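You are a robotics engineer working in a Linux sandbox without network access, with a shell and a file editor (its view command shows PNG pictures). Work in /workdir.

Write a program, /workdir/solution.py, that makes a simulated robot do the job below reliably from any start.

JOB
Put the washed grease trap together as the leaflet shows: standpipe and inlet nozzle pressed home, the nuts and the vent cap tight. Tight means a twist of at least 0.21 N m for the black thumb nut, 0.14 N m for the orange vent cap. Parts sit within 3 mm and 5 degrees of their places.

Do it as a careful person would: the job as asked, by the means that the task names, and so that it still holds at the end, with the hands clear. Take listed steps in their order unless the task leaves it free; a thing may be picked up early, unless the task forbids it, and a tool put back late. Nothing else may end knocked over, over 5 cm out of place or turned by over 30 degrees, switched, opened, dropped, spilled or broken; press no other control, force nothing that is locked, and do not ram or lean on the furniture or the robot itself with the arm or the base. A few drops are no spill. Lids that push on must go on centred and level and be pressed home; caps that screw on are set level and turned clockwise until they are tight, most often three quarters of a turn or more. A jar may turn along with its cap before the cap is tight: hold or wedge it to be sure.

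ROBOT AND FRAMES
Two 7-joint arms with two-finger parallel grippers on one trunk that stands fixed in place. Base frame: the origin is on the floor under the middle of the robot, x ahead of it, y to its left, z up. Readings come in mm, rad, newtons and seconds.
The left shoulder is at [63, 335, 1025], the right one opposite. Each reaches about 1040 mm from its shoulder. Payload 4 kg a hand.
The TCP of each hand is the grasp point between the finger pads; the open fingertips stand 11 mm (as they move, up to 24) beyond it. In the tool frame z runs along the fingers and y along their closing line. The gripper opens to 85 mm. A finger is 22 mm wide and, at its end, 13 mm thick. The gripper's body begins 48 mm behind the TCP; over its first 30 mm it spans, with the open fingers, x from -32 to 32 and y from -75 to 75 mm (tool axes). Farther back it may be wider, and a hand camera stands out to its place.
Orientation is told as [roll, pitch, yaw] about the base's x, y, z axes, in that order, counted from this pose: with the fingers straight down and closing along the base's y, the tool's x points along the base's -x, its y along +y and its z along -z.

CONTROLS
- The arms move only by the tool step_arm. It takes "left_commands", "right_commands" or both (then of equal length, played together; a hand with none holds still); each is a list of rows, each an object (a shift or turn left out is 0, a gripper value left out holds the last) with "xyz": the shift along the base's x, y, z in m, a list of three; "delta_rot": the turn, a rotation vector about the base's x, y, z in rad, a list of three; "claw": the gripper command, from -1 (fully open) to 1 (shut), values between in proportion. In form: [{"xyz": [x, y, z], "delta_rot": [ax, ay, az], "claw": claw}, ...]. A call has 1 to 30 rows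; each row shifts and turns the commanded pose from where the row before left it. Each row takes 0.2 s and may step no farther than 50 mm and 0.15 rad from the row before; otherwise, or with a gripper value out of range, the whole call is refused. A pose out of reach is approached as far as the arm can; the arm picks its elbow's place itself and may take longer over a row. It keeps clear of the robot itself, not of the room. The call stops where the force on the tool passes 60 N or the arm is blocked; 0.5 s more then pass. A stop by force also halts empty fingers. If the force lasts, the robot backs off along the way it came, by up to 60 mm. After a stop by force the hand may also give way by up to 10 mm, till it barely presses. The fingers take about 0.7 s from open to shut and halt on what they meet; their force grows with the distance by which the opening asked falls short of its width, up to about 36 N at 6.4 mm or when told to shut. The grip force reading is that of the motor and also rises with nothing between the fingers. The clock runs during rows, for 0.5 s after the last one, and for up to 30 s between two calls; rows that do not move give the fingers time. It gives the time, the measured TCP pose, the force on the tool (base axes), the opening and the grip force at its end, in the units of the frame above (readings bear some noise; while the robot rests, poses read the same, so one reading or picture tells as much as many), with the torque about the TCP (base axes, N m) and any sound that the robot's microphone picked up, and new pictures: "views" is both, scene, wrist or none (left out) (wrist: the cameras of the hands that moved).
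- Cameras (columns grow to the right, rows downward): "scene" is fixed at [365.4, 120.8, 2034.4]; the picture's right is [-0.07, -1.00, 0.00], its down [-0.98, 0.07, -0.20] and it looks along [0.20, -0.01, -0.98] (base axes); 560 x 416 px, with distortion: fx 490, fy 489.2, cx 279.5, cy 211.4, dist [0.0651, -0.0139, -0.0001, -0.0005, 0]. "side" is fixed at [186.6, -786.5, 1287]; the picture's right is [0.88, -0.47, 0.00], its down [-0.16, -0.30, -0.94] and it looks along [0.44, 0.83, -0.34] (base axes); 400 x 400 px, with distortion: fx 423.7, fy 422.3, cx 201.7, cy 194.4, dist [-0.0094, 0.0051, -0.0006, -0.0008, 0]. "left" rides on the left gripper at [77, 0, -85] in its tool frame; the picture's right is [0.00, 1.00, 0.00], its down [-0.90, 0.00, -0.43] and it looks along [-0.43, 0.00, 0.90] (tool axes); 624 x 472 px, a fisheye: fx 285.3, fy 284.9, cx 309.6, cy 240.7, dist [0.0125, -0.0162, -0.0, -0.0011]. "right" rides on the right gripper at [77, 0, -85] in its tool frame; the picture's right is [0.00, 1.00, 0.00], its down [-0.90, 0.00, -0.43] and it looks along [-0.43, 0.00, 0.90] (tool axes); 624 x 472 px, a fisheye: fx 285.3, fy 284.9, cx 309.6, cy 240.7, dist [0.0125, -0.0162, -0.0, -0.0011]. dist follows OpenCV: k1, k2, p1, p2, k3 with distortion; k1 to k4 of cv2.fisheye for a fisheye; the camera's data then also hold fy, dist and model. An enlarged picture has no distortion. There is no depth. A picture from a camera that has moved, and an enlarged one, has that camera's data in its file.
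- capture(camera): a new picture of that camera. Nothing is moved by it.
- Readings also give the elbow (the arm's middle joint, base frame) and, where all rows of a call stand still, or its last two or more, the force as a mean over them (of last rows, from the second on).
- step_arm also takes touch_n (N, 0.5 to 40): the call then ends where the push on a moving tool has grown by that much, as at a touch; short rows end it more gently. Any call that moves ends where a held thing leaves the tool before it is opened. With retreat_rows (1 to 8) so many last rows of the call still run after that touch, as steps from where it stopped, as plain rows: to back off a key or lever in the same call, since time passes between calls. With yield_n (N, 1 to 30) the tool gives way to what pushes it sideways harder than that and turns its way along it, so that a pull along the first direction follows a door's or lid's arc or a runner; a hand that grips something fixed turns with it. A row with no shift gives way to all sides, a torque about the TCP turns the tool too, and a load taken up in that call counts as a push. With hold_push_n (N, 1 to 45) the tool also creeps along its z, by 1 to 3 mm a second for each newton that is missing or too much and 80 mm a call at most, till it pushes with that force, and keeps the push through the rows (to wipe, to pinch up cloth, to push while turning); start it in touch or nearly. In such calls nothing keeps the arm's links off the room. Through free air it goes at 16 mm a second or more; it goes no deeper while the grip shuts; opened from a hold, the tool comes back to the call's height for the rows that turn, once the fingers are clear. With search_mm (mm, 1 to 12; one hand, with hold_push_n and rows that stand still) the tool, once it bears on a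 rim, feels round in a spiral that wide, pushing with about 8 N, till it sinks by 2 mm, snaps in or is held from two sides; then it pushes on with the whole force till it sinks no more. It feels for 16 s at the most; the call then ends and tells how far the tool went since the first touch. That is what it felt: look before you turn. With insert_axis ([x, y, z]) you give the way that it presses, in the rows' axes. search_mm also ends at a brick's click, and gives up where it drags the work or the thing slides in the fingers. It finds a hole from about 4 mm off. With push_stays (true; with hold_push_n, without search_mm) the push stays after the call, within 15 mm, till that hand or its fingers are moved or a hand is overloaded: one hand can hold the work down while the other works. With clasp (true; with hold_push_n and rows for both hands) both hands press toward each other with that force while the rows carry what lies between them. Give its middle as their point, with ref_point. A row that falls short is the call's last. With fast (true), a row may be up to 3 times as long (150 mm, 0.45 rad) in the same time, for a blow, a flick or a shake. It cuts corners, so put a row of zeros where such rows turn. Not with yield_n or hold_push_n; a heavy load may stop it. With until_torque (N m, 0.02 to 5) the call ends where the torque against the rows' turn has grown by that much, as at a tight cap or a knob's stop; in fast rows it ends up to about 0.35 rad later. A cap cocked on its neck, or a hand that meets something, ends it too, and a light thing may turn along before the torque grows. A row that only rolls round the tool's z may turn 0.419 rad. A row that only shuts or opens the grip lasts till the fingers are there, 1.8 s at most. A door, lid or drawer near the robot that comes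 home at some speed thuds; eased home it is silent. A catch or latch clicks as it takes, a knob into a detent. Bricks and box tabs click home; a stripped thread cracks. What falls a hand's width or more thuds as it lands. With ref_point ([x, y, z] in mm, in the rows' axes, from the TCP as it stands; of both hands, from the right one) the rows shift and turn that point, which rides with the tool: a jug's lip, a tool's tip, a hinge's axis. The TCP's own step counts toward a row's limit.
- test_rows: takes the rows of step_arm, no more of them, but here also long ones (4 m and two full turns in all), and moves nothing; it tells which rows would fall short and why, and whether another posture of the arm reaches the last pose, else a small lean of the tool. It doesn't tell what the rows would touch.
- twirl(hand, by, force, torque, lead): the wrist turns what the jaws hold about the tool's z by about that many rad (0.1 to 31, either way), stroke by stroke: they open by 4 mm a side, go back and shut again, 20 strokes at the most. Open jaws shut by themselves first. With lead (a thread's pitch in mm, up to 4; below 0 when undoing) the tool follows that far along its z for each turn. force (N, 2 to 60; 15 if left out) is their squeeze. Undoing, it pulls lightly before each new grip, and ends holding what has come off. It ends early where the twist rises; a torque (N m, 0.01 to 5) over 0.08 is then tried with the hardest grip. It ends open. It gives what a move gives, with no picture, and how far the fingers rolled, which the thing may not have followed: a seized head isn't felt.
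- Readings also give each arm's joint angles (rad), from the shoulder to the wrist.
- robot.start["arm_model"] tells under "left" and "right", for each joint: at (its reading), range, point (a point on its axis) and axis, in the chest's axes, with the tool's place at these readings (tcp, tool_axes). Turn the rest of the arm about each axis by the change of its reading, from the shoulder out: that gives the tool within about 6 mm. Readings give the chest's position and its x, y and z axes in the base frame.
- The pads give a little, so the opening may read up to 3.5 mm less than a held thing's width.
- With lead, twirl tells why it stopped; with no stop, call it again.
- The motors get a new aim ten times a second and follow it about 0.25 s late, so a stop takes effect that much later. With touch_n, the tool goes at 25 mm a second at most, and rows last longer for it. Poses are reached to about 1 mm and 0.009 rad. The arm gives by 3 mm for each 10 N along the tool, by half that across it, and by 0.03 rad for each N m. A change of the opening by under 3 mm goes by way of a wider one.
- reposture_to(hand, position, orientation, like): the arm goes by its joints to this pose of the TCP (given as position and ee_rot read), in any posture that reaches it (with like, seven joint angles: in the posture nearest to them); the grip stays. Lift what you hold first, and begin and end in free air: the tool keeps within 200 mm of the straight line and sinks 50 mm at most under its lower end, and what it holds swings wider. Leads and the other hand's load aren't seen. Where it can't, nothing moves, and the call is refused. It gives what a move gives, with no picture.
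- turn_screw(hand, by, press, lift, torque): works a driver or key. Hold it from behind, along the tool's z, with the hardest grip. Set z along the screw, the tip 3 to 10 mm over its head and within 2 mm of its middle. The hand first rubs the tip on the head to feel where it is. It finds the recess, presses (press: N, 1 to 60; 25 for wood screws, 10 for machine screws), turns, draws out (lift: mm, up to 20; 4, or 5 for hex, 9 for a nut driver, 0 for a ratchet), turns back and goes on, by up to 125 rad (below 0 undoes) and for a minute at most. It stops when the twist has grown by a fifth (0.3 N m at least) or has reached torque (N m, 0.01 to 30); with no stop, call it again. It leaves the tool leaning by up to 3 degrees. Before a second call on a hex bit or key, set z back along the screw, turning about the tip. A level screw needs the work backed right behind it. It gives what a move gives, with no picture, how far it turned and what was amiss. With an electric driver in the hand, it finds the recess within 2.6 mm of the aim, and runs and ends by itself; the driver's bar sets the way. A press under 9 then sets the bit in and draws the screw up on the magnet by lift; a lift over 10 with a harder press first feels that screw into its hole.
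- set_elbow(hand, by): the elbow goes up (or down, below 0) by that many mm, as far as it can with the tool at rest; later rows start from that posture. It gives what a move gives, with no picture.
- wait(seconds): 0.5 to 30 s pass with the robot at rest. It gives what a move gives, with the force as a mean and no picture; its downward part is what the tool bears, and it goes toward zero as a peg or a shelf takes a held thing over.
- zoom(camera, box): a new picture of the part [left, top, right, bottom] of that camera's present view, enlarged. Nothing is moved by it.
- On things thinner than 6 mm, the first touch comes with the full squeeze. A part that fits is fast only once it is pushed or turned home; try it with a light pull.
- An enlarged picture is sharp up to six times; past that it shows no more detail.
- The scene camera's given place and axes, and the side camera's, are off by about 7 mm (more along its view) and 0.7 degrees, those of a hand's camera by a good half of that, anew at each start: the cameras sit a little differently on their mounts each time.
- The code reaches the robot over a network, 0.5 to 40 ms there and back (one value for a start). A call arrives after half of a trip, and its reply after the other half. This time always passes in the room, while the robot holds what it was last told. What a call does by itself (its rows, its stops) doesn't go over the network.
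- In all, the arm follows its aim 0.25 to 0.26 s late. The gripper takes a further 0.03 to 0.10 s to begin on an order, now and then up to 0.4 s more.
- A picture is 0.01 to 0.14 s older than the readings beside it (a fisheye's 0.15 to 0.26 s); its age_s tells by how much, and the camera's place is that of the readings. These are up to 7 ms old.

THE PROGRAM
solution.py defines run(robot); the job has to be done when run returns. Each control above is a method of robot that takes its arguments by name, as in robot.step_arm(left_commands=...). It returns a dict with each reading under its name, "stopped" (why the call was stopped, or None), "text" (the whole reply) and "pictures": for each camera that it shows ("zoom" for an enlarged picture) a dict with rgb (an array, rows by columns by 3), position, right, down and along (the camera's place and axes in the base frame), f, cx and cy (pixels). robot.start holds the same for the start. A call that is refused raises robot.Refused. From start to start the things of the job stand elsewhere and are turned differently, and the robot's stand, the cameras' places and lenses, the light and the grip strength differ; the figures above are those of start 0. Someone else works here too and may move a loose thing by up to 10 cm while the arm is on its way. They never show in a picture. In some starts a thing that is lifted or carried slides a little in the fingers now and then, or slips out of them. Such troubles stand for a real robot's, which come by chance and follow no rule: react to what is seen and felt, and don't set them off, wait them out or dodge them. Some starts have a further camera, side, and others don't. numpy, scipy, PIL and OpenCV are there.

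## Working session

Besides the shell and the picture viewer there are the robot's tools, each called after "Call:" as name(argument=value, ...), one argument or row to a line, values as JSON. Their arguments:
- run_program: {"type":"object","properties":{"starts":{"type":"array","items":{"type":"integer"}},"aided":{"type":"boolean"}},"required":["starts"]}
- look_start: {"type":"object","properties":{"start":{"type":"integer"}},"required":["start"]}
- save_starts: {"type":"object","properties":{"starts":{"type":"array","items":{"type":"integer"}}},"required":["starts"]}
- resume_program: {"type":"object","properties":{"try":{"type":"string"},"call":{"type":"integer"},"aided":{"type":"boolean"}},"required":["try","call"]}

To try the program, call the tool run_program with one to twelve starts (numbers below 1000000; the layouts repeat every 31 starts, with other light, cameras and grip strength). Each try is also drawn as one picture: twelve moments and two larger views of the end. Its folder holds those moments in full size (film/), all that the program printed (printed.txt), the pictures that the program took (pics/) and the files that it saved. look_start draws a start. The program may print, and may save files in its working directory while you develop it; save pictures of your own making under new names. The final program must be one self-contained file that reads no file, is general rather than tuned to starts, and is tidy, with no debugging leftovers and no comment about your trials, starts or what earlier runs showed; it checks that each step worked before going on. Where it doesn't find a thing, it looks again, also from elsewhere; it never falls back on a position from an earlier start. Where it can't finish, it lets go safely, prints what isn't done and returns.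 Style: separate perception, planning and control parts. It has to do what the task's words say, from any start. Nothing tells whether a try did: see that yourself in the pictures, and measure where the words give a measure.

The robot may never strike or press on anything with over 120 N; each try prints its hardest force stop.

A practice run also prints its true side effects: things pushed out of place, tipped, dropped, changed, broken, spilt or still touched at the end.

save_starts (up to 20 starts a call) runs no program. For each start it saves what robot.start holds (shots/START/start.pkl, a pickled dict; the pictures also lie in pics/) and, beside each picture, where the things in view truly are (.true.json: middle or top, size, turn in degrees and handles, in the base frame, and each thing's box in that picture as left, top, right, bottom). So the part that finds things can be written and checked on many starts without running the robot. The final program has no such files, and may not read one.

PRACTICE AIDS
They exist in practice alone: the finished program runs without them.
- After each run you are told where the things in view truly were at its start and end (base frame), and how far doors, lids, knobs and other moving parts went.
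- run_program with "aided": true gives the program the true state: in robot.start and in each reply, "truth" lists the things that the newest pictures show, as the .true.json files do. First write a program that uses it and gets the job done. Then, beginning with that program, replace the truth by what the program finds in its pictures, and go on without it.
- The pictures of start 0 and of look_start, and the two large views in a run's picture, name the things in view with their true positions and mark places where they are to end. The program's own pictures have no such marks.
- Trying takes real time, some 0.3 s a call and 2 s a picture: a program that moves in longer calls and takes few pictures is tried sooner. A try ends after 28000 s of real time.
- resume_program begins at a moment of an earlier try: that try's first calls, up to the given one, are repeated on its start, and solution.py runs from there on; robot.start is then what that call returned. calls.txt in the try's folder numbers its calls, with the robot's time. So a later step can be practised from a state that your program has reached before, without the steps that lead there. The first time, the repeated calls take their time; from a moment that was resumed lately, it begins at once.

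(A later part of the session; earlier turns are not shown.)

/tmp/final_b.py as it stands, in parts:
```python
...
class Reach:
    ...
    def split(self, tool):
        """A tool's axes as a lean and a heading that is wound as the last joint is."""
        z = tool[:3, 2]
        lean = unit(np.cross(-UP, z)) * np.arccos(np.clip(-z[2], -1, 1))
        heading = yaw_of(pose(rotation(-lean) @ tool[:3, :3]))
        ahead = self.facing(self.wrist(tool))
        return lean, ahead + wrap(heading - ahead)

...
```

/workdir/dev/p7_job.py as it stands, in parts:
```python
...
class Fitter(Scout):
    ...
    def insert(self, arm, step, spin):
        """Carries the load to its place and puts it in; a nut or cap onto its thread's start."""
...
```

```bash
cd /workdir; for s in 1284 723 1017; do echo == $s; cat runs/035_start$s/printed.txt; ls runs/035_start$s/pics | grep png | sort -n | tail -95 | tr '\n' ' '; echo; done
```

```text
== 1284
the strainer basket was not gripped as it should be; looking again
the thumb nut does not get tight; looking again
the thumb nut does not go into its place; trying again
the thumb nut does not go into its place; trying again
the thumb nut does not go into its place; trying again
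Stopped: the thumb nut does not go into its place. Not done: thumb nut, thumb nut, vent cap, inlet nozzle.
639_zoom.png 642_zoom.png 654_zoom.png 658_zoom.png 722_zoom.png 725_zoom.png 729_zoom.png 735_zoom.png 739_zoom.png 748_zoom.png 750_left.png 754_zoom.png 757_zoom.png 766_zoom.png 770_zoom.png 857_left.png 860_left.png 863_left.png 866_left.png 870_zoom.png 874_zoom.png 883_zoom.png 885_left.png 889_zoom.png 893_zoom.png 901_zoom.png 903_left.png 905_zoom.png 908_zoom.png 922_zoom.png 924_left.png 926_zoom.png 929_zoom.png 938_zoom.png 940_left.png 942_zoom.png 945_zoom.png 954_zoom.png 963_zoom.png 967_zoom.png 976_zoom.png 978_left.png 982_zoom.png 985_zoom.png 995_zoom.png 997_left.png 999_zoom.png 1002_zoom.png 1010_zoom.png 1012_left.png 1014_zoom.png 1017_zoom.png 1029_zoom.png 1031_left.png 1033_zoom.png 1036_zoom.png 1046_zoom.png 1055_zoom.png 1059_zoom.png 1067_zoom.png 1069_left.png 1074_zoom.png 1077_zoom.png 1085_zoom.png 1087_left.png 1089_zoom.png 1092_zoom.png 1100_zoom.png 1102_left.png 1104_zoom.png 1107_zoom.png 1117_zoom.png 1119_left.png 1121_zoom.png 1124_zoom.png 1136_zoom.png 1145_zoom.png 1149_zoom.png 1158_zoom.png 1160_left.png 1164_zoom.png 1167_zoom.png 1177_zoom.png 1179_left.png 1181_zoom.png 1184_zoom.png 1195_zoom.png 1197_left.png 1199_zoom.png 1202_zoom.png 1211_zoom.png 1213_left.png 1215_zoom.png 1218_zoom.png 1235_zoom.png 
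== 723
the vent cap slipped out of the fingers; looking again
the vent cap does not go into its place; trying again
the vent cap does not go into its place; trying again
the vent cap does not go into its place; trying again
Stopped: the vent cap slipped out of the fingers. Not done: vent cap, inlet nozzle.
670_right.png 674_zoom.png 677_zoom.png 686_zoom.png 691_zoom.png 749_zoom.png 752_zoom.png 756_zoom.png 761_zoom.png 765_zoom.png 775_zoom.png 777_right.png 781_zoom.png 784_zoom.png 795_zoom.png 799_zoom.png 860_zoom.png 863_zoom.png 867_zoom.png 872_zoom.png 876_zoom.png 886_zoom.png 888_right.png 892_zoom.png 895_zoom.png 904_zoom.png 908_zoom.png 968_zoom.png 971_zoom.png 975_zoom.png 980_zoom.png 984_zoom.png 995_right.png 998_right.png 1001_right.png 1004_right.png 1008_zoom.png 1013_zoom.png 1022_zoom.png 1024_right.png 1028_zoom.png 1031_zoom.png 1046_zoom.png 1048_right.png 1050_zoom.png 1053_zoom.png 1066_zoom.png 1068_right.png 1070_zoom.png 1073_zoom.png 1081_zoom.png 1083_right.png 1085_zoom.png 1088_zoom.png 1105_zoom.png 1117_zoom.png 1121_zoom.png 1134_zoom.png 1136_right.png 1140_zoom.png 1143_zoom.png 1156_zoom.png 1158_right.png 1160_zoom.png 1163_zoom.png 1179_zoom.png 1181_right.png 1183_zoom.png 1186_zoom.png 1193_zoom.png 1195_right.png 1197_zoom.png 1200_zoom.png 1216_zoom.png 1232_zoom.png 1237_zoom.png 1247_zoom.png 1249_right.png 1253_zoom.png 1256_zoom.png 1264_zoom.png 1266_right.png 1268_zoom.png 1271_zoom.png 1283_zoom.png 1285_right.png 1287_zoom.png 1290_zoom.png 1301_zoom.png 1303_right.png 1305_zoom.png 1308_zoom.png 1317_zoom.png 1330_zoom.png 1334_zoom.png 
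== 1017
the thumb nut does not get tight; looking again
409_zoom.png 414_zoom.png 418_zoom.png 426_zoom.png 428_zoom.png 430_right.png 432_zoom.png 435_zoom.png 437_zoom.png 448_zoom.png 451_zoom.png 453_zoom.png 458_zoom.png 462_left.png 472_left.png 476_zoom.png 478_left.png 480_zoom.png 483_left.png 485_zoom.png 496_zoom.png 499_zoom.png 501_zoom.png 506_zoom.png 510_zoom.png 521_zoom.png 523_left.png 525_zoom.png 528_zoom.png 539_zoom.png 543_zoom.png 607_zoom.png 610_zoom.png 615_zoom.png 619_zoom.png 623_zoom.png 631_zoom.png 633_left.png 635_zoom.png 638_zoom.png 650_zoom.png 654_zoom.png 762_right.png 765_right.png 768_right.png 771_right.png 775_zoom.png 779_zoom.png 805_zoom.png 808_zoom.png 812_zoom.png 818_zoom.png 822_zoom.png 831_zoom.png 833_left.png 837_zoom.png 840_zoom.png 853_zoom.png 857_zoom.png 949_zoom.png 952_zoom.png 956_zoom.png 960_zoom.png 964_zoom.png 973_zoom.png 975_left.png 977_zoom.png 980_zoom.png 993_zoom.png 997_zoom.png 1061_zoom.png 1064_zoom.png 1068_zoom.png 1072_zoom.png 1076_zoom.png 1084_zoom.png 1086_left.png 1088_zoom.png 1091_zoom.png 1102_zoom.png 1106_zoom.png 1160_zoom.png 1164_zoom.png 1168_zoom.png 1173_zoom.png 1177_zoom.png 1186_zoom.png 1190_zoom.png 1192_left.png 1194_zoom.png 1197_zoom.png 1199_zoom.png 1208_zoom.png 1211_zoom.png 1213_zoom.png 
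```

View /workdir/runs/035_start1284/film.png

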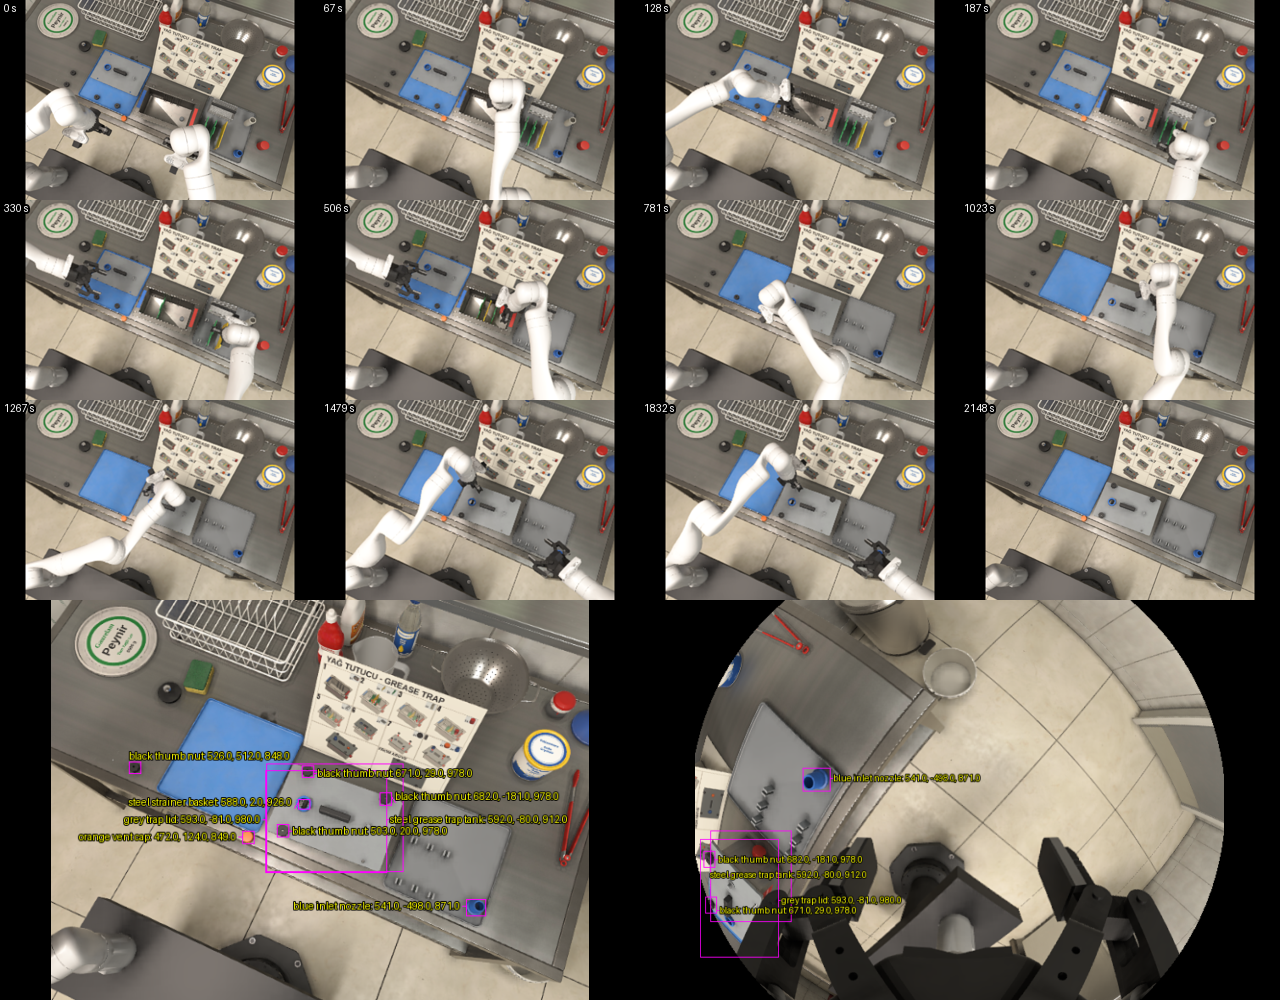

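View /workdir/runs/035_start723/film.png

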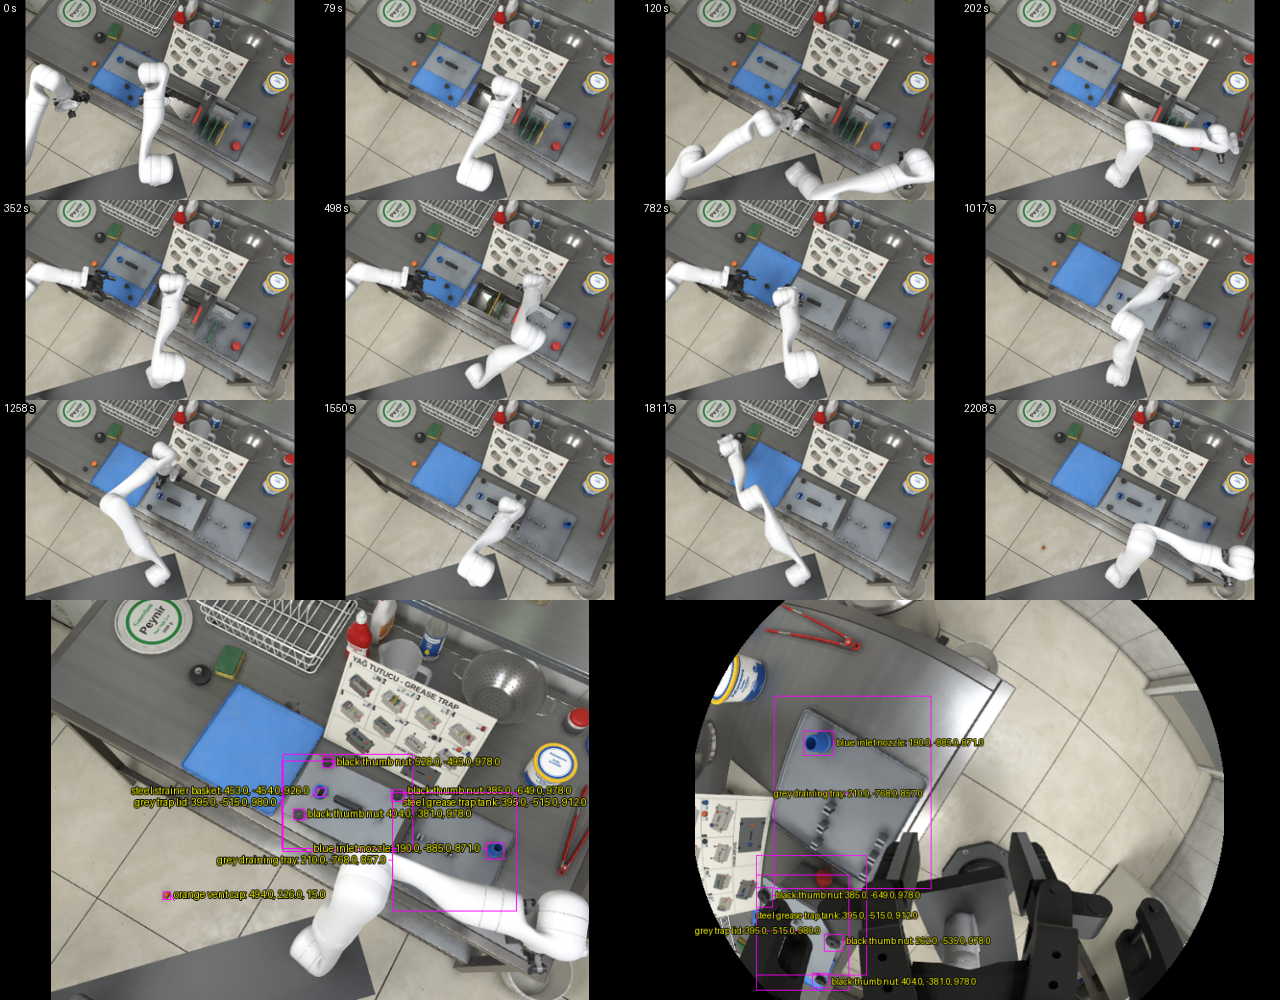

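```bash
cd /workdir/runs/035_start1284/pics && python3 - <<'EOF'
import sys; sys.path.insert(0,'/workdir/dev')
from PIL import Image,ImageDraw
def m(d,names,out,cols,size):
    rows=(len(names)+cols-1)//cols; M=Image.new('RGB',(cols*size,rows*size))
    for k,n in enumerate(names):
        i=Image.open(f'{d}/{n}.png').convert('RGB'); i.thumbnail((size,size)) if max(i.size)>size else None
        i=i.resize((size,int(size*i.height/i.width))) if i.width>=i.height else i
        ImageDraw.Draw(i).text((3,3),n,fill=(255,255,0)); M.paste(i,((k%cols)*size,(k//cols)*size))
    M.save(out)
m('/workdir/runs/035_start1284/pics','754_zoom 757_zoom 766_zoom 770_zoom 857_left 860_left 863_left 866_left 870_zoom 874_zoom 889_zoom 893_zoom'.split(),'/tmp/a.png',4,400)
m('/workdir/runs/035_start723/pics','980_zoom 984_zoom 998_right 1004_right 1008_zoom 1013_zoom 1022_zoom 1031_zoom 1046_zoom 1105_zoom 1117_zoom 1121_zoom 1216_zoom 1232_zoom 1237_zoom 1247_zoom 1308_zoom 1317_zoom 1330_zoom 1334_zoom'.split(),'/tmp/b.png',5,320)
EOF
cd /workdir; ls runs/035_start1284/pics | grep -c png; awk '$1>=700 && $1<=812 {printf "%s:%.1f:%s ", $1,$2-p,substr($4,1,1); } {p=$2}' runs/035_start1284/calls.txt; echo; echo; tail -32 runs/035_start723/calls.txt | awk '{printf "%s:%s:%s ", $1,$2,$4}'
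```

```text
236
700:6.4:s 701:1.0:w 702:0.0:z 703:1.6:s 704:1.0:w 705:0.1:z 706:0.9:s 707:2.1:s 708:1.3:s 709:1.1:s 710:7.3:s 711:0.7:s 712:1.8:s 713:1.0:w 714:0.0:z 715:1.1:s 716:1.7:s 717:1.0:w 718:0.0:z 719:0.9:s 720:2.8:s 721:0.9:s 722:4.6:s 723:0.9:s 724:4.5:s 725:1.4:s 726:4.5:s 727:0.9:s 728:4.6:s 729:0.9:s 730:4.5:s 731:0.9:s 732:4.6:s 733:0.9:s 734:4.5:s 735:0.9:s 736:4.5:s 737:0.9:s 738:4.6:s 739:0.9:s 740:4.5:s 741:0.9:s 742:4.6:s 743:0.9:s 744:4.6:s 745:1.0:s 746:4.5:s 747:1.4:s 748:4.6:s 749:0.9:s 750:4.5:s 751:0.9:s 752:4.6:s 753:1.4:s 754:4.5:s 755:0.9:s 756:4.8:s 757:1.1:s 758:4.5:s 759:0.9:s 760:4.5:s 761:1.1:s 762:4.6:s 763:0.9:s 764:4.5:s 765:0.9:s 766:4.5:s 767:0.9:s 768:4.6:s 769:0.9:s 770:4.5:s 771:0.9:s 772:4.5:s 773:1.0:s 774:4.8:s 775:0.9:s 776:3.3:s 777:1.1:s 778:3.8:s 779:0.9:s 780:1.1:s 781:1.1:s 782:7.9:s 783:1.1:s 784:1.9:s 785:1.9:s 786:7.1:s 787:0.9:s 788:1.9:s 789:1.2:s 790:7.1:s 791:1.1:s 792:1.9:s 793:1.1:s 794:7.1:s 795:1.0:s 796:1.3:s 797:0.9:s 798:1.3:s 799:2.9:s 800:1.1:w 801:0.0:c 802:2.1:s 803:1.0:w 804:0.0:c 805:2.9:s 806:1.1:w 807:0.0:c 808:2.7:s 809:1.0:w 810:0.0:c 811:20.2:s 812:4.2:s 

1253:2163.3:step_arm 1254:2164.3:wait 1255:2164.3:zoom 1256:2165.2:step_arm 1257:2166.0:step_arm 1258:2166.7:step_arm 1259:2167.5:step_arm 1260:2168.2:step_arm 1261:2169.0:step_arm 1262:2172.5:step_arm 1263:2173.5:step_arm 1264:2174.6:step_arm 1265:2178.9:step_arm 1266:2181.1:step_arm 1267:2182.1:wait 1268:2182.1:zoom 1269:2184.2:step_arm 1270:2186.0:step_arm 1271:2187.0:wait 1272:2187.0:zoom 1273:2188.0:step_arm 1274:2188.7:step_arm 1275:2189.5:step_arm 1276:2190.2:step_arm 1277:2191.7:wait 1278:2192.8:step_arm 1279:2194.0:step_arm 1280:2195.5:wait 1281:2199.1:step_arm 1282:2200.2:step_arm 1283:2206.8:step_arm 1284:2207.7:step_arm 
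```

View /tmp/a.png

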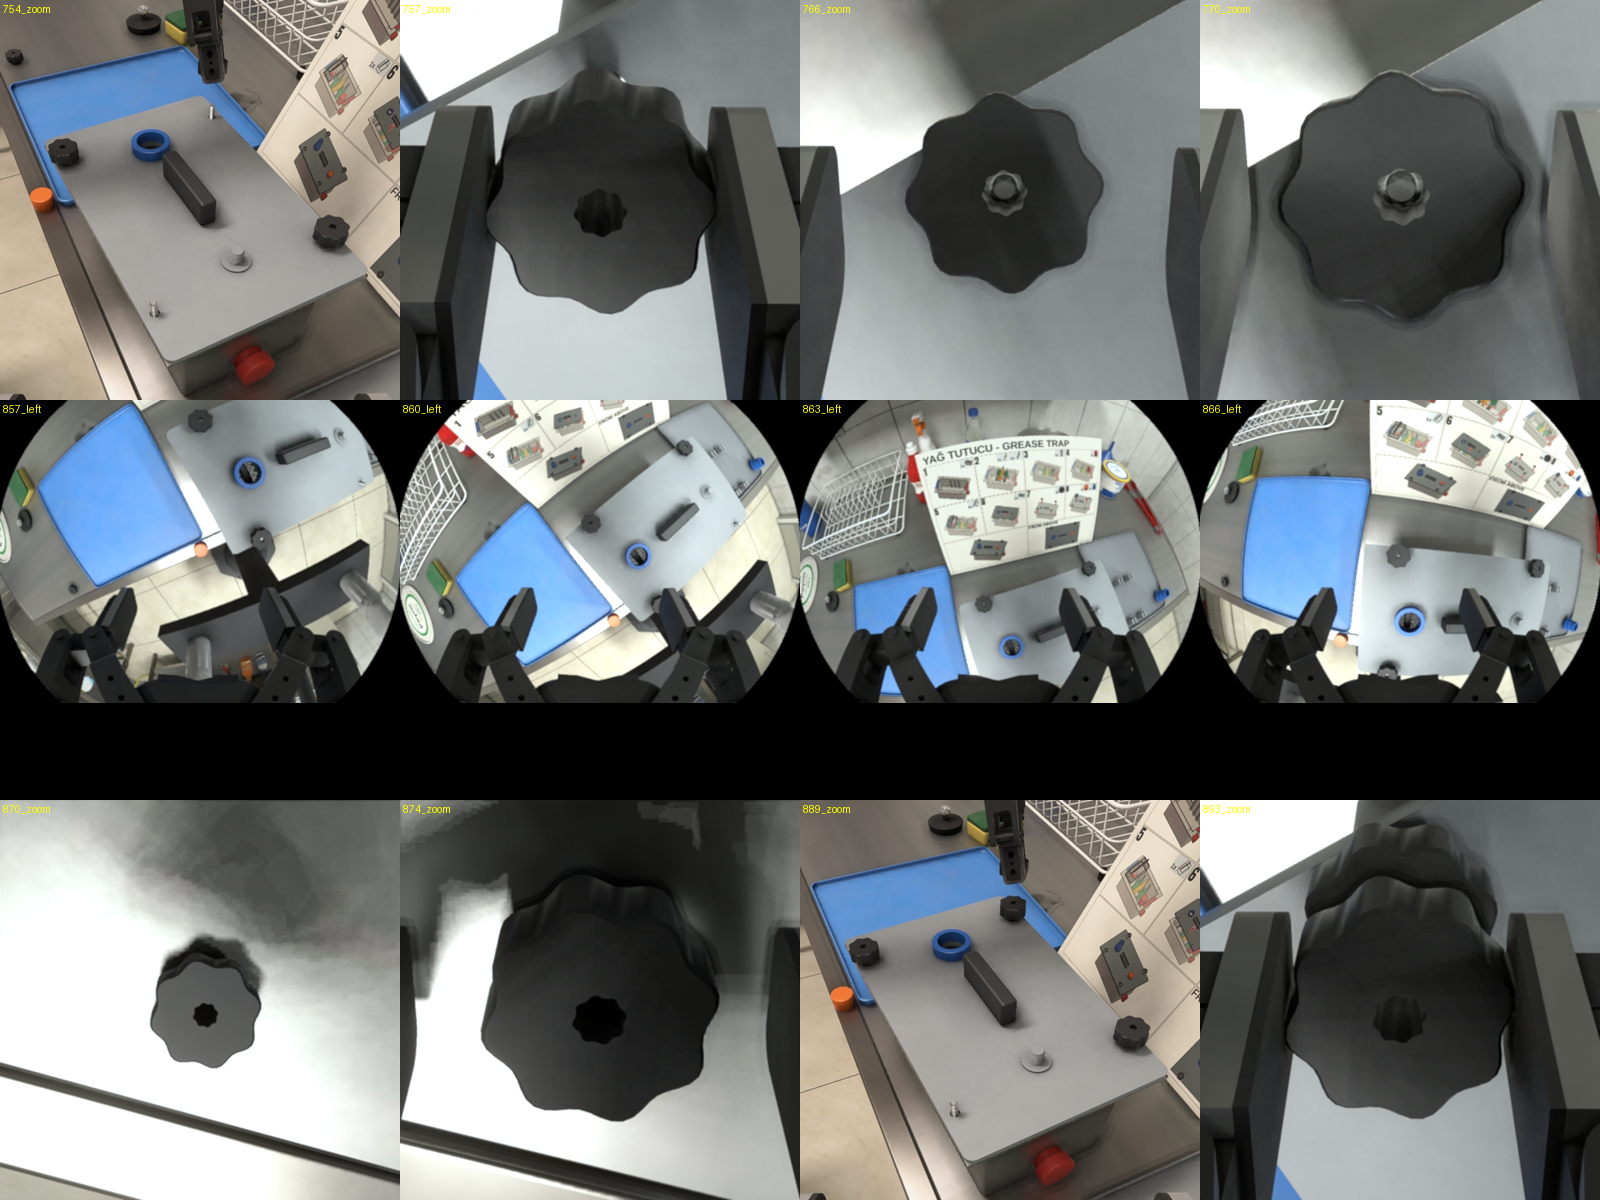

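View /tmp/b.png

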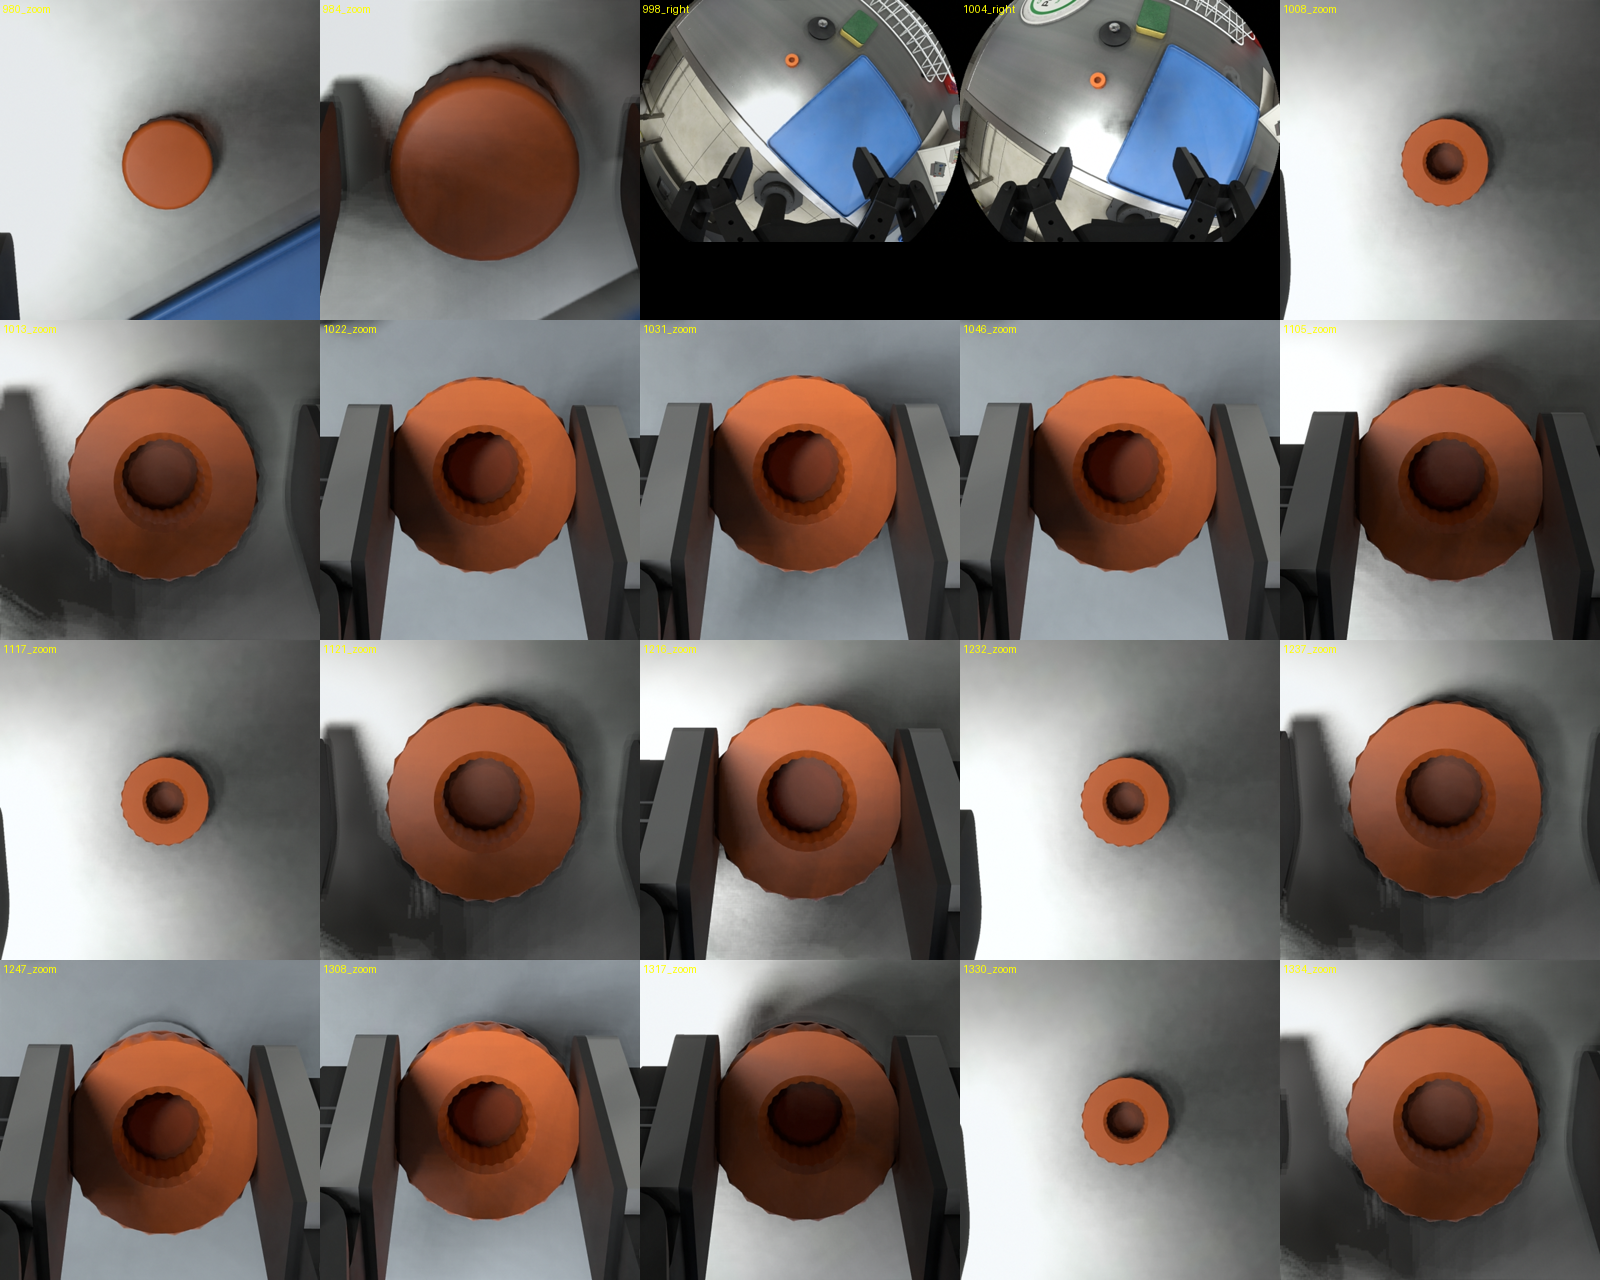

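```bash
cd /workdir && grep -H PROBE runs/*/log.txt | sed 's#runs/##; s#/log.txt:[0-9/]* c[0-9]* PROBE##' | sed -E 's#/(-?[0-9]+|None)##g' | cut -c1-170 | head -70; echo; for f in runs/02[5-8]*/log.txt runs/032*/log.txt; do echo -n "$(echo $f | cut -d/ -f2):$(grep -m1 -o 'picked w.*' $f | awk '{print $5}') "; done; echo; awk '$1>=935 && $1<=952 {printf "%s:%.1f:%s ", $1,$2-p,$4; } {p=$2}' runs/035_start723/calls.txt; echo; awk '$1>=605 && $1<=760 {printf "%s:%.1f:%s ", $1,$2-p,substr($4,1,1); } {p=$2}' runs/035_start1017/calls.txt
```

```text
023_start8 thumb nut 0.0 -0.1:-0.17 1.4:0.18 2.5:0.24 3.7:0.21 5.3:0.34 6.8:0.23 8.4:0.35 9.4:0.45 11.2:0.42 12.7:0.32 14.1:0.39 15.6:0.42
023_start9 thumb nut 0.0 0.1:0.18 1.3:0.1 2.6:0.17 4.4:0.22 5.8:0.02 7.3:0.14 8.6:0.1 10.4:0.15 11.9:0.1 13.6:-0.05 14.7:0.09 16.2:0.25
023_start9 thumb nut 35.0 0.3:0.04 1.3:0.16 2.7:0.18 4.3:0.15 5.8:0.08 7.4:0.13 8.8:0.13 10.2:0.06 12.2:0.12 13.7:0.02 15.4:0.0 16.7:0.04
023_start9 thumb nut 25.0 0.1:-0.05 1.5:0.06 3.2:-0.03 4.6:0.03 5.9:0.2 7.1:0.15 8.4:0.23 10.1:0.19 11.6:0.43 12.9:0.38 14.8:0.41 15.9:0.34
023_start9 thumb nut 0.0 -0.1:0.04 1.1:0.24 2.8:0.21 4.4:0.22 5.8:0.22 7.0:0.25 8.9:0.14 10.2:0.15 11.7:0.13 13.4:0.03 15.2:0.06 16.7:0.07
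023_start9 vent cap 0.0 -0.1:0.06 0.7:0.41
024_start3 thumb nut 0.0 41.2 0:0.09/y-177/w29.7 3:0.4/y-179/w29.7 6:0.33/y178/w29.7 8:0.5/y176/w29.7 12:0.34/y174/w29.7 14:0.07/y174/w30.1 18:0.27/y174/w30.1 21:0.3/y174
024_start3 thumb nut 25.0 40.8 0:-0.01/y-143/w29.1 3:0.05/y-143/w29.1 6:0.09/y-145/w28.6 9:0.3/y-148/w29.2 11:0.33/y-149/w29.2 14:0.35/y-152/w29.2 17:0.29/y-154/w29.2 20:
024_start3 thumb nut 5.0 40.4 0:-0.09/y-33/w29.1 3:0.2/y-33/w29.1 6:0.12/y-35/w28.6 9:0.24/y-37/w28.6 12:0.3/y-40/w28.9 14:0.28/y-42/w28.9 18:0.28/y-45/w28.9 20:0.38/y-47
024_start3 thumb nut 0.0 41.2 0:-0.04/y158/w29.0 3:0.33/y156/w29.0 6:0.23/y153/w29.0 9:0.31/y150/w29.0 11:0.43/y148/w29.0 14:0.16/y146/w29.0 17:0.27/y143/w29.0 20:0.27/y1
024_start3 vent cap 0.0 40.7 0:-0.04/y-178/w29.9 3:0.18/y-179/w29.6 6:0.19/y-179/w29.6 9:0.09/y-179/w29.6 11:0.27/y-179/w29.6 14:0.51/y-179/w29.6
024_start4 thumb nut 0.0 32.9 0:0.07/y29/w29.4 3:0.26/y26/w29.4 5:0.23/y24/w29.4 8:0.35/y21/w29.4 11:0.23/y21/w29.9 14:0.11/y21/w29.9 18:0.23/y20/w29.9 20:0.18/y20/w29.9 
024_start4 thumb nut 25.0 33.2 0:-0.02/y52/w29.7 3:-0.03/y52/w29.3 5:0.13/y52/w29.3 9:0.13/y49/w28.6 12:0.22/y47/w28.6 15:0.2/y45/w29.3 17:0.22/y42/w29.3 20:0.3/y40/w29.3
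024_start4 thumb nut 25.0 32.3 0:-0.04/y-20/w29.6 3:0.2/y-20/w29.6 6:0.06/y-20/w29.4 9:0.16/y-20/w29.4 12:0.15/y-20/w29.4 14:0.33/y-21/w29.4 17:0.43/y-24/w29.4 20:0.32/y-
024_start4 thumb nut 0.0 32.8 0:-0.02/y151/w29.1 3:0.36/y150/w28.7 5:0.03/y149/w29.2 8:0.26/y146/w29.2 11:0.09/y144/w29.2 14:0.18/y142/w29.2 18:0.24/y141/w29.7 21:0.15/y1
024_start4 vent cap 0.0 32.8 0:-0.01/y-106/w30.0 2:0.34/y-107/w30.0
024_start5 thumb nut 0.0 44.8 0:-0.12/y66/w29.9 3:-0.05/y64/w29.9 6:0.01/y64/w29.9 9:0.18/y64/w29.9 12:0.22/y64/w29.7 15:-0.21/y64/w29.2 18:0.11/y64/w29.2 21:0.24/y63/w29
024_start5 thumb nut 29.999999999999996 44.8 0:0.09/y103/w29.6 2:0.28/y100/w29.6 5:0.45/y97/w29.6 8:0.38/y95/w29.6 11:0.31/y94/w29.6 14:0.45/y93/w29.8 17:0.24/y93/w29.8 2
024_start5 thumb nut 14.999999999999998 44.5 0:-0.0/y-116/w29.4 2:0.26/y-119/w29.4 5:0.34/y-121/w29.4 8:0.21/y-124/w29.4 11:0.47/y-126/w29.4 14:0.27/y-127/w30.0 17:0.21/y
024_start5 thumb nut 0.0 45.3 0:-0.22/y60/w29.2 3:0.1/y60/w29.2 5:0.27/y59/w28.9 8:0.27/y57/w29.1 11:0.37/y54/w29.1 14:0.34/y52/w29.1 17:0.27/y50/w29.1 20:0.41/y47/w29.1 
024_start5 vent cap 0.0 44.9 0:0.02/y18/w29.7 2:0.41/y17/w29.7
024_start6 thumb nut 0.0 38.7 0:0.1/y-60/w29.3 3:0.34/y-63/w29.3 5:0.42/y-65/w29.3 8:0.18/y-68/w29.3 11:0.4/y-70/w29.3 14:0.26/y-72/w29.7 17:0.26/y-74/w29.7 21:0.24/y-74/
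024_start6 thumb nut 25.0 38.5 0:0.0/y-146/w28.9 3:0.36/y-148/w28.9 6:0.23/y-151/w29.2 8:0.16/y-153/w29.2 12:0.36/y-156/w29.2 15:0.29/y-158/w29.2 18:0.2/y-160/w29.2 20:0.
024_start7 thumb nut 0.0 29.4 0:0.02/y-139/w29.8 3:0.04/y-139/w29.6 6:0.07/y-139/w29.6 9:-0.12/y-139/w29.2 12:-0.03/y-139/w29.1 15:0.24/y-140/w29.4 18:0.25/y-142/w29.4 20
024_start7 thumb nut 10.0 29.5 0:0.1/y-58/w29.2 3:0.16/y-60/w29.2 5:0.35/y-63/w29.2 8:0.2/y-66/w29.2 11:0.25/y-68/w29.7 15:0.23/y-68/w29.7 18:0.26/y-68/w29.7 21:0.16/y-69
024_start7 thumb nut 25.0 30.4 0:-0.04/y40/w30.2 3:-0.01/y39/w29.6 6:0.08/y39/w29.6 9:0.02/y39/w29.3 12:0.24/y39/w29.0 15:0.22/y37/w29.3 17:0.31/y35/w29.3 21:0.5/y32/w29.
024_start7 thumb nut 0.0 29.7 0:-0.17/y106/w30.3 3:-0.07/y106/w30.3 6:0.07/y106/w30.3 9:-0.02/y106/w29.8 12:0.07/y106/w29.8 15:-0.21/y106/w29.3 18:0.07/y105/w28.9 21:0.09
025_start0 thumb nut 25 36.0 |y136 0.25 0.12 0.51 0.25 0.11 0.45 |y135 0.26 0.04 0.42 0.37 0.17 0.34 |y133 0.25 0.09 0.48 0.30 0.23 0.30
025_start0 thumb nut 0 36.0 |y119 0.57 0.31 0.20 0.36 0.36 0.31 |y112 0.35 0.32 0.20 0.22 0.39 0.33 |y111 0.40 0.37 0.25 0.27 0.41 0.23
025_start0 thumb nut 0 36.2 |y-176 0.57 0.39 0.17 0.41 0.40 0.18 |y-177 0.44 0.29 0.12 0.28 0.35 0.22 |y-179 0.44 0.46 0.16 0.27 0.43 0.25
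025_start0 thumb nut 35 35.9 |y113 0.40 0.41 0.21 0.19 0.51 0.27 |y111 0.34 0.37 0.28 -0.02 0.56 0.32 |y110 0.30 0.43 0.32 0.12 0.45 0.34
025_start0 vent cap 0 35.8 |y156 0.35 0.16 0.48 0.31 0.18 0.41 |y155 0.26 0.16 0.48 0.40 0.22 0.40 |y155 0.31 0.18 0.55 0.33 0.22 0.41
025_start18 thumb nut 0 23.5 |y-76 0.31 0.17 0.05 0.31 0.26 0.12 |y-77 0.38 0.25 0.12 0.34 0.31 0.17 |y-78 0.40 0.28 0.12 0.28 0.31 0.13
025_start18 thumb nut 0 23.1 |y55 0.08 0.35 0.17 0.13 0.35 0.22 |y54 0.06 0.26 0.18 0.05 0.35 0.26 |y52 0.02 0.36 0.28 0.10 0.31 0.29
025_start18 thumb nut 0 24.0 |y-9 0.24 0.14 0.14 0.32 0.27 0.17 |y-10 0.32 0.25 0.13 0.34 0.22 0.23 |y-12 0.25 0.25 0.17 0.28 0.27 0.16
025_start18 thumb nut 0 23.6 |y34 0.22 0.06 0.32 0.24 0.09 0.21 |y33 0.17 0.12 0.37 0.22 0.04 0.10 |y32 0.26 0.12 0.29 0.31 0.23 0.04
025_start18 vent cap 0 24.3 |y177 0.32 0.22 0.12 0.15 0.28 0.17 |y176 0.28 0.26 0.11 0.10 0.33 0.21 |y176 0.33 0.28 0.17 0.17 0.31 0.17
025_start5 thumb nut 0 44.9 |y49 0.56 0.42 0.17 0.49 0.52 0.15 |y45 0.65 0.44 0.22 0.36 0.57 0.31 |y43 0.24 0.57 0.36 0.25 0.50 0.44
025_start5 thumb nut 30 44.3 |y-129 -0.09 0.51 0.16 0.19 0.09 0.68 |y-133 0.21 0.15 0.59 0.19 0.11 0.57 |y-135 0.08 0.19 0.62 0.25 0.16 0.58
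025_start5 thumb nut 15 44.8 |y83 0.59 0.70 0.34 0.23 0.53 0.53 |y71 0.10 0.67 0.54 0.26 0.39 0.59 |y69 0.22 0.53 0.55 0.33 0.28 0.61
025_start5 thumb nut 0 45.5 |y33 0.58 0.29 0.17 0.75 0.48 0.21 |y30 0.61 0.43 0.14 0.66 0.37 0.25 |y29 0.71 0.32 0.23 0.53 0.43 0.21
025_start5 vent cap 0 44.6 |y33 0.45 0.56 0.28 0.36 0.52 0.44 |y33 0.50 0.48 0.28 0.37 0.51 0.41 |y33 0.45 0.57 0.28 0.33 0.43 0.41
025_start6 thumb nut 0 38.5 |y109 0.65 0.62 0.41 0.04 0.57 0.45 |y104 0.33 0.63 0.35 0.25 0.65 0.44 |y102 0.25 0.60 0.44 0.24 0.36 0.50
025_start6 thumb nut 25 38.7 |y-180 0.36 0.32 0.23 0.61 0.55 0.28 |y178 0.75 0.36 0.32 0.31 0.48 0.36 |y176 0.65 0.49 0.33 0.46 0.56 0.39
025_start6 thumb nut 30 38.4 |y-33 0.50 0.33 0.17 0.67 0.53 0.35 |y-41 0.51 0.40 0.33 0.55 0.57 0.35 |y-45 0.69 0.58 0.20 0.27 0.67 0.39
025_start7 thumb nut 0 30.4 |y-140 0.24 0.56 0.39 0.17 0.32 0.40 |y-145 0.18 0.39 0.38 0.24 0.25 0.45 |y-147 0.25 0.43 0.45 0.25 -0.01 0.48
025_start7 thumb nut 10 29.9 |y-64 0.38 0.30 0.13 0.53 0.36 0.18 |y-67 0.41 0.32 0.19 0.48 0.40 0.27 |y-69 0.41 0.32 0.22 0.39 0.40 0.30
025_start7 thumb nut 25 30.1 |y127 0.22 0.35 0.13 0.08 0.44 0.40 |y126 0.29 0.45 0.20 0.20 0.45 0.35 |y125 0.01 0.40 0.27 0.26 0.25 0.34
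025_start7 thumb nut 0 29.8 |y106 0.16 0.34 0.32 0.19 0.31 0.45 |y104 0.21 0.34 0.29 0.18 0.14 0.46 |y103 0.22 0.43 0.35 0.27 0.10 0.38
025_start7 vent cap 0 30.1 |y78 0.18 0.42 0.34 0.23 0.41 0.39 |y78 0.18 0.46 0.34 0.25 0.47 0.39 |y78 0.22 0.41 0.27 0.23 0.47 0.34

025_start0:32.2 025_start14: 025_start18:20.2 025_start5:40.7 025_start6:34.7 025_start7:25.4 026_start1:30.3 026_start11:37.7 026_start12:30.3 026_start13:30.2 026_start14:37.0 026_start2:33.2 026_start37:38.9 027_start132:28.7 027_start16:31.3 027_start17:28.2 027_start19:32.4 027_start41:32.1 027_start65:36.8 027_start97:35.2 028_start109:30.9 028_start16:30.6 028_start36:28.1 028_start38:24.7 028_start45:23.2 028_start49:25.0 028_start62:36.4 032_start12:30.0 032_start16:31.1 032_start2:32.5 032_start25:19.4 032_start87:41.0 032_start9:21.3 
935:1.1:step_arm 936:1.1:step_arm 937:2.0:step_arm 938:1.0:wait 939:0.1:capture 940:2.1:step_arm 941:1.1:wait 942:0.0:capture 943:3.0:step_arm 944:1.0:wait 945:0.0:capture 946:3.8:step_arm 947:1.1:wait 948:0.0:capture 949:4.2:step_arm 950:2.8:step_arm 951:1.0:wait 952:0.1:zoom 
605:1.0:w 606:0.0:z 607:1.0:s 608:0.7:s 609:2.3:s 610:1.0:s 611:3.6:s 612:1.3:s 613:3.7:s 614:0.9:s 615:3.6:s 616:1.0:s 617:3.6:s 618:0.9:s 619:3.6:s 620:1.5:s 621:3.7:s 622:0.9:s 623:3.7:s 624:0.9:s 625:3.7:s 626:0.9:s 627:3.6:s 628:0.9:s 629:3.6:s 630:1.0:s 631:3.7:s 632:1.0:s 633:3.6:s 634:0.9:s 635:3.6:s 636:0.9:s 637:3.6:s 638:1.7:s 639:3.6:s 640:2.2:s 641:3.5:s 642:1.0:s 643:3.6:s 644:0.9:s 645:3.6:s 646:1.0:s 647:3.6:s 648:0.9:s 649:3.7:s 650:1.4:s 651:3.6:s 652:1.0:s 653:3.6:s 654:1.1:s 655:3.6:s 656:1.0:s 657:3.7:s 658:1.5:s 659:3.6:s 660:1.3:s 661:3.6:s 662:1.5:s 663:3.6:s 664:0.9:s 665:3.8:s 666:1.6:s 667:3.6:s 668:1.0:s 669:3.7:s 670:1.0:s 671:3.5:s 672:1.4:s 673:3.6:s 674:1.5:s 675:3.6:s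 676:0.9:s 677:3.6:s 678:1.0:s 679:3.6:s 680:0.9:s 681:3.7:s 682:1.0:s 683:1.2:s 684:1.0:s 685:1.2:s 686:1.0:s 687:4.2:s 688:0.9:s 689:1.2:s 690:0.9:s 691:6.3:s 692:1.0:s 693:2.2:s 694:0.9:s 695:7.9:s 696:1.0:s 697:1.9:s 698:0.9:s 699:7.6:s 700:0.9:s 701:2.0:s 702:0.9:s 703:7.9:s 704:1.0:s 705:1.3:s 706:0.9:s 707:1.2:s 708:3.1:s 709:1.0:w 710:0.0:c 711:2.2:s 712:1.0:w 713:0.0:c 714:2.8:s 715:1.0:w 716:0.0:c 717:3.8:s 718:1.0:w 719:0.1:c 720:9.7:s 721:2.9:s 722:1.1:w 723:0.0:z 724:1.1:s 725:1.7:s 726:1.0:w 727:0.0:z 728:1.0:s 729:0.8:s 730:2.1:s 731:1.6:s 732:2.7:s 733:0.9:s 734:1.6:s 735:0.9:s 736:1.3:s 737:1.0:s 738:0.7:s 739:0.9:s 740:8.1:s 741:0.9:s 742:2.1:s 743:1.1:s 744:8.0:s 745:0.9:s 746:1.9:s 747:1.0:s 748:1.7:s 749:1.0:s 750:1.3:s 751:1.0:w 752:0.0:z 753:1.2:s 754:1.0:w 755:0.0:z 756:1.2:s 757:6.4:s 758:1.0:w 759:0.0:z 760:11.6:s 
```

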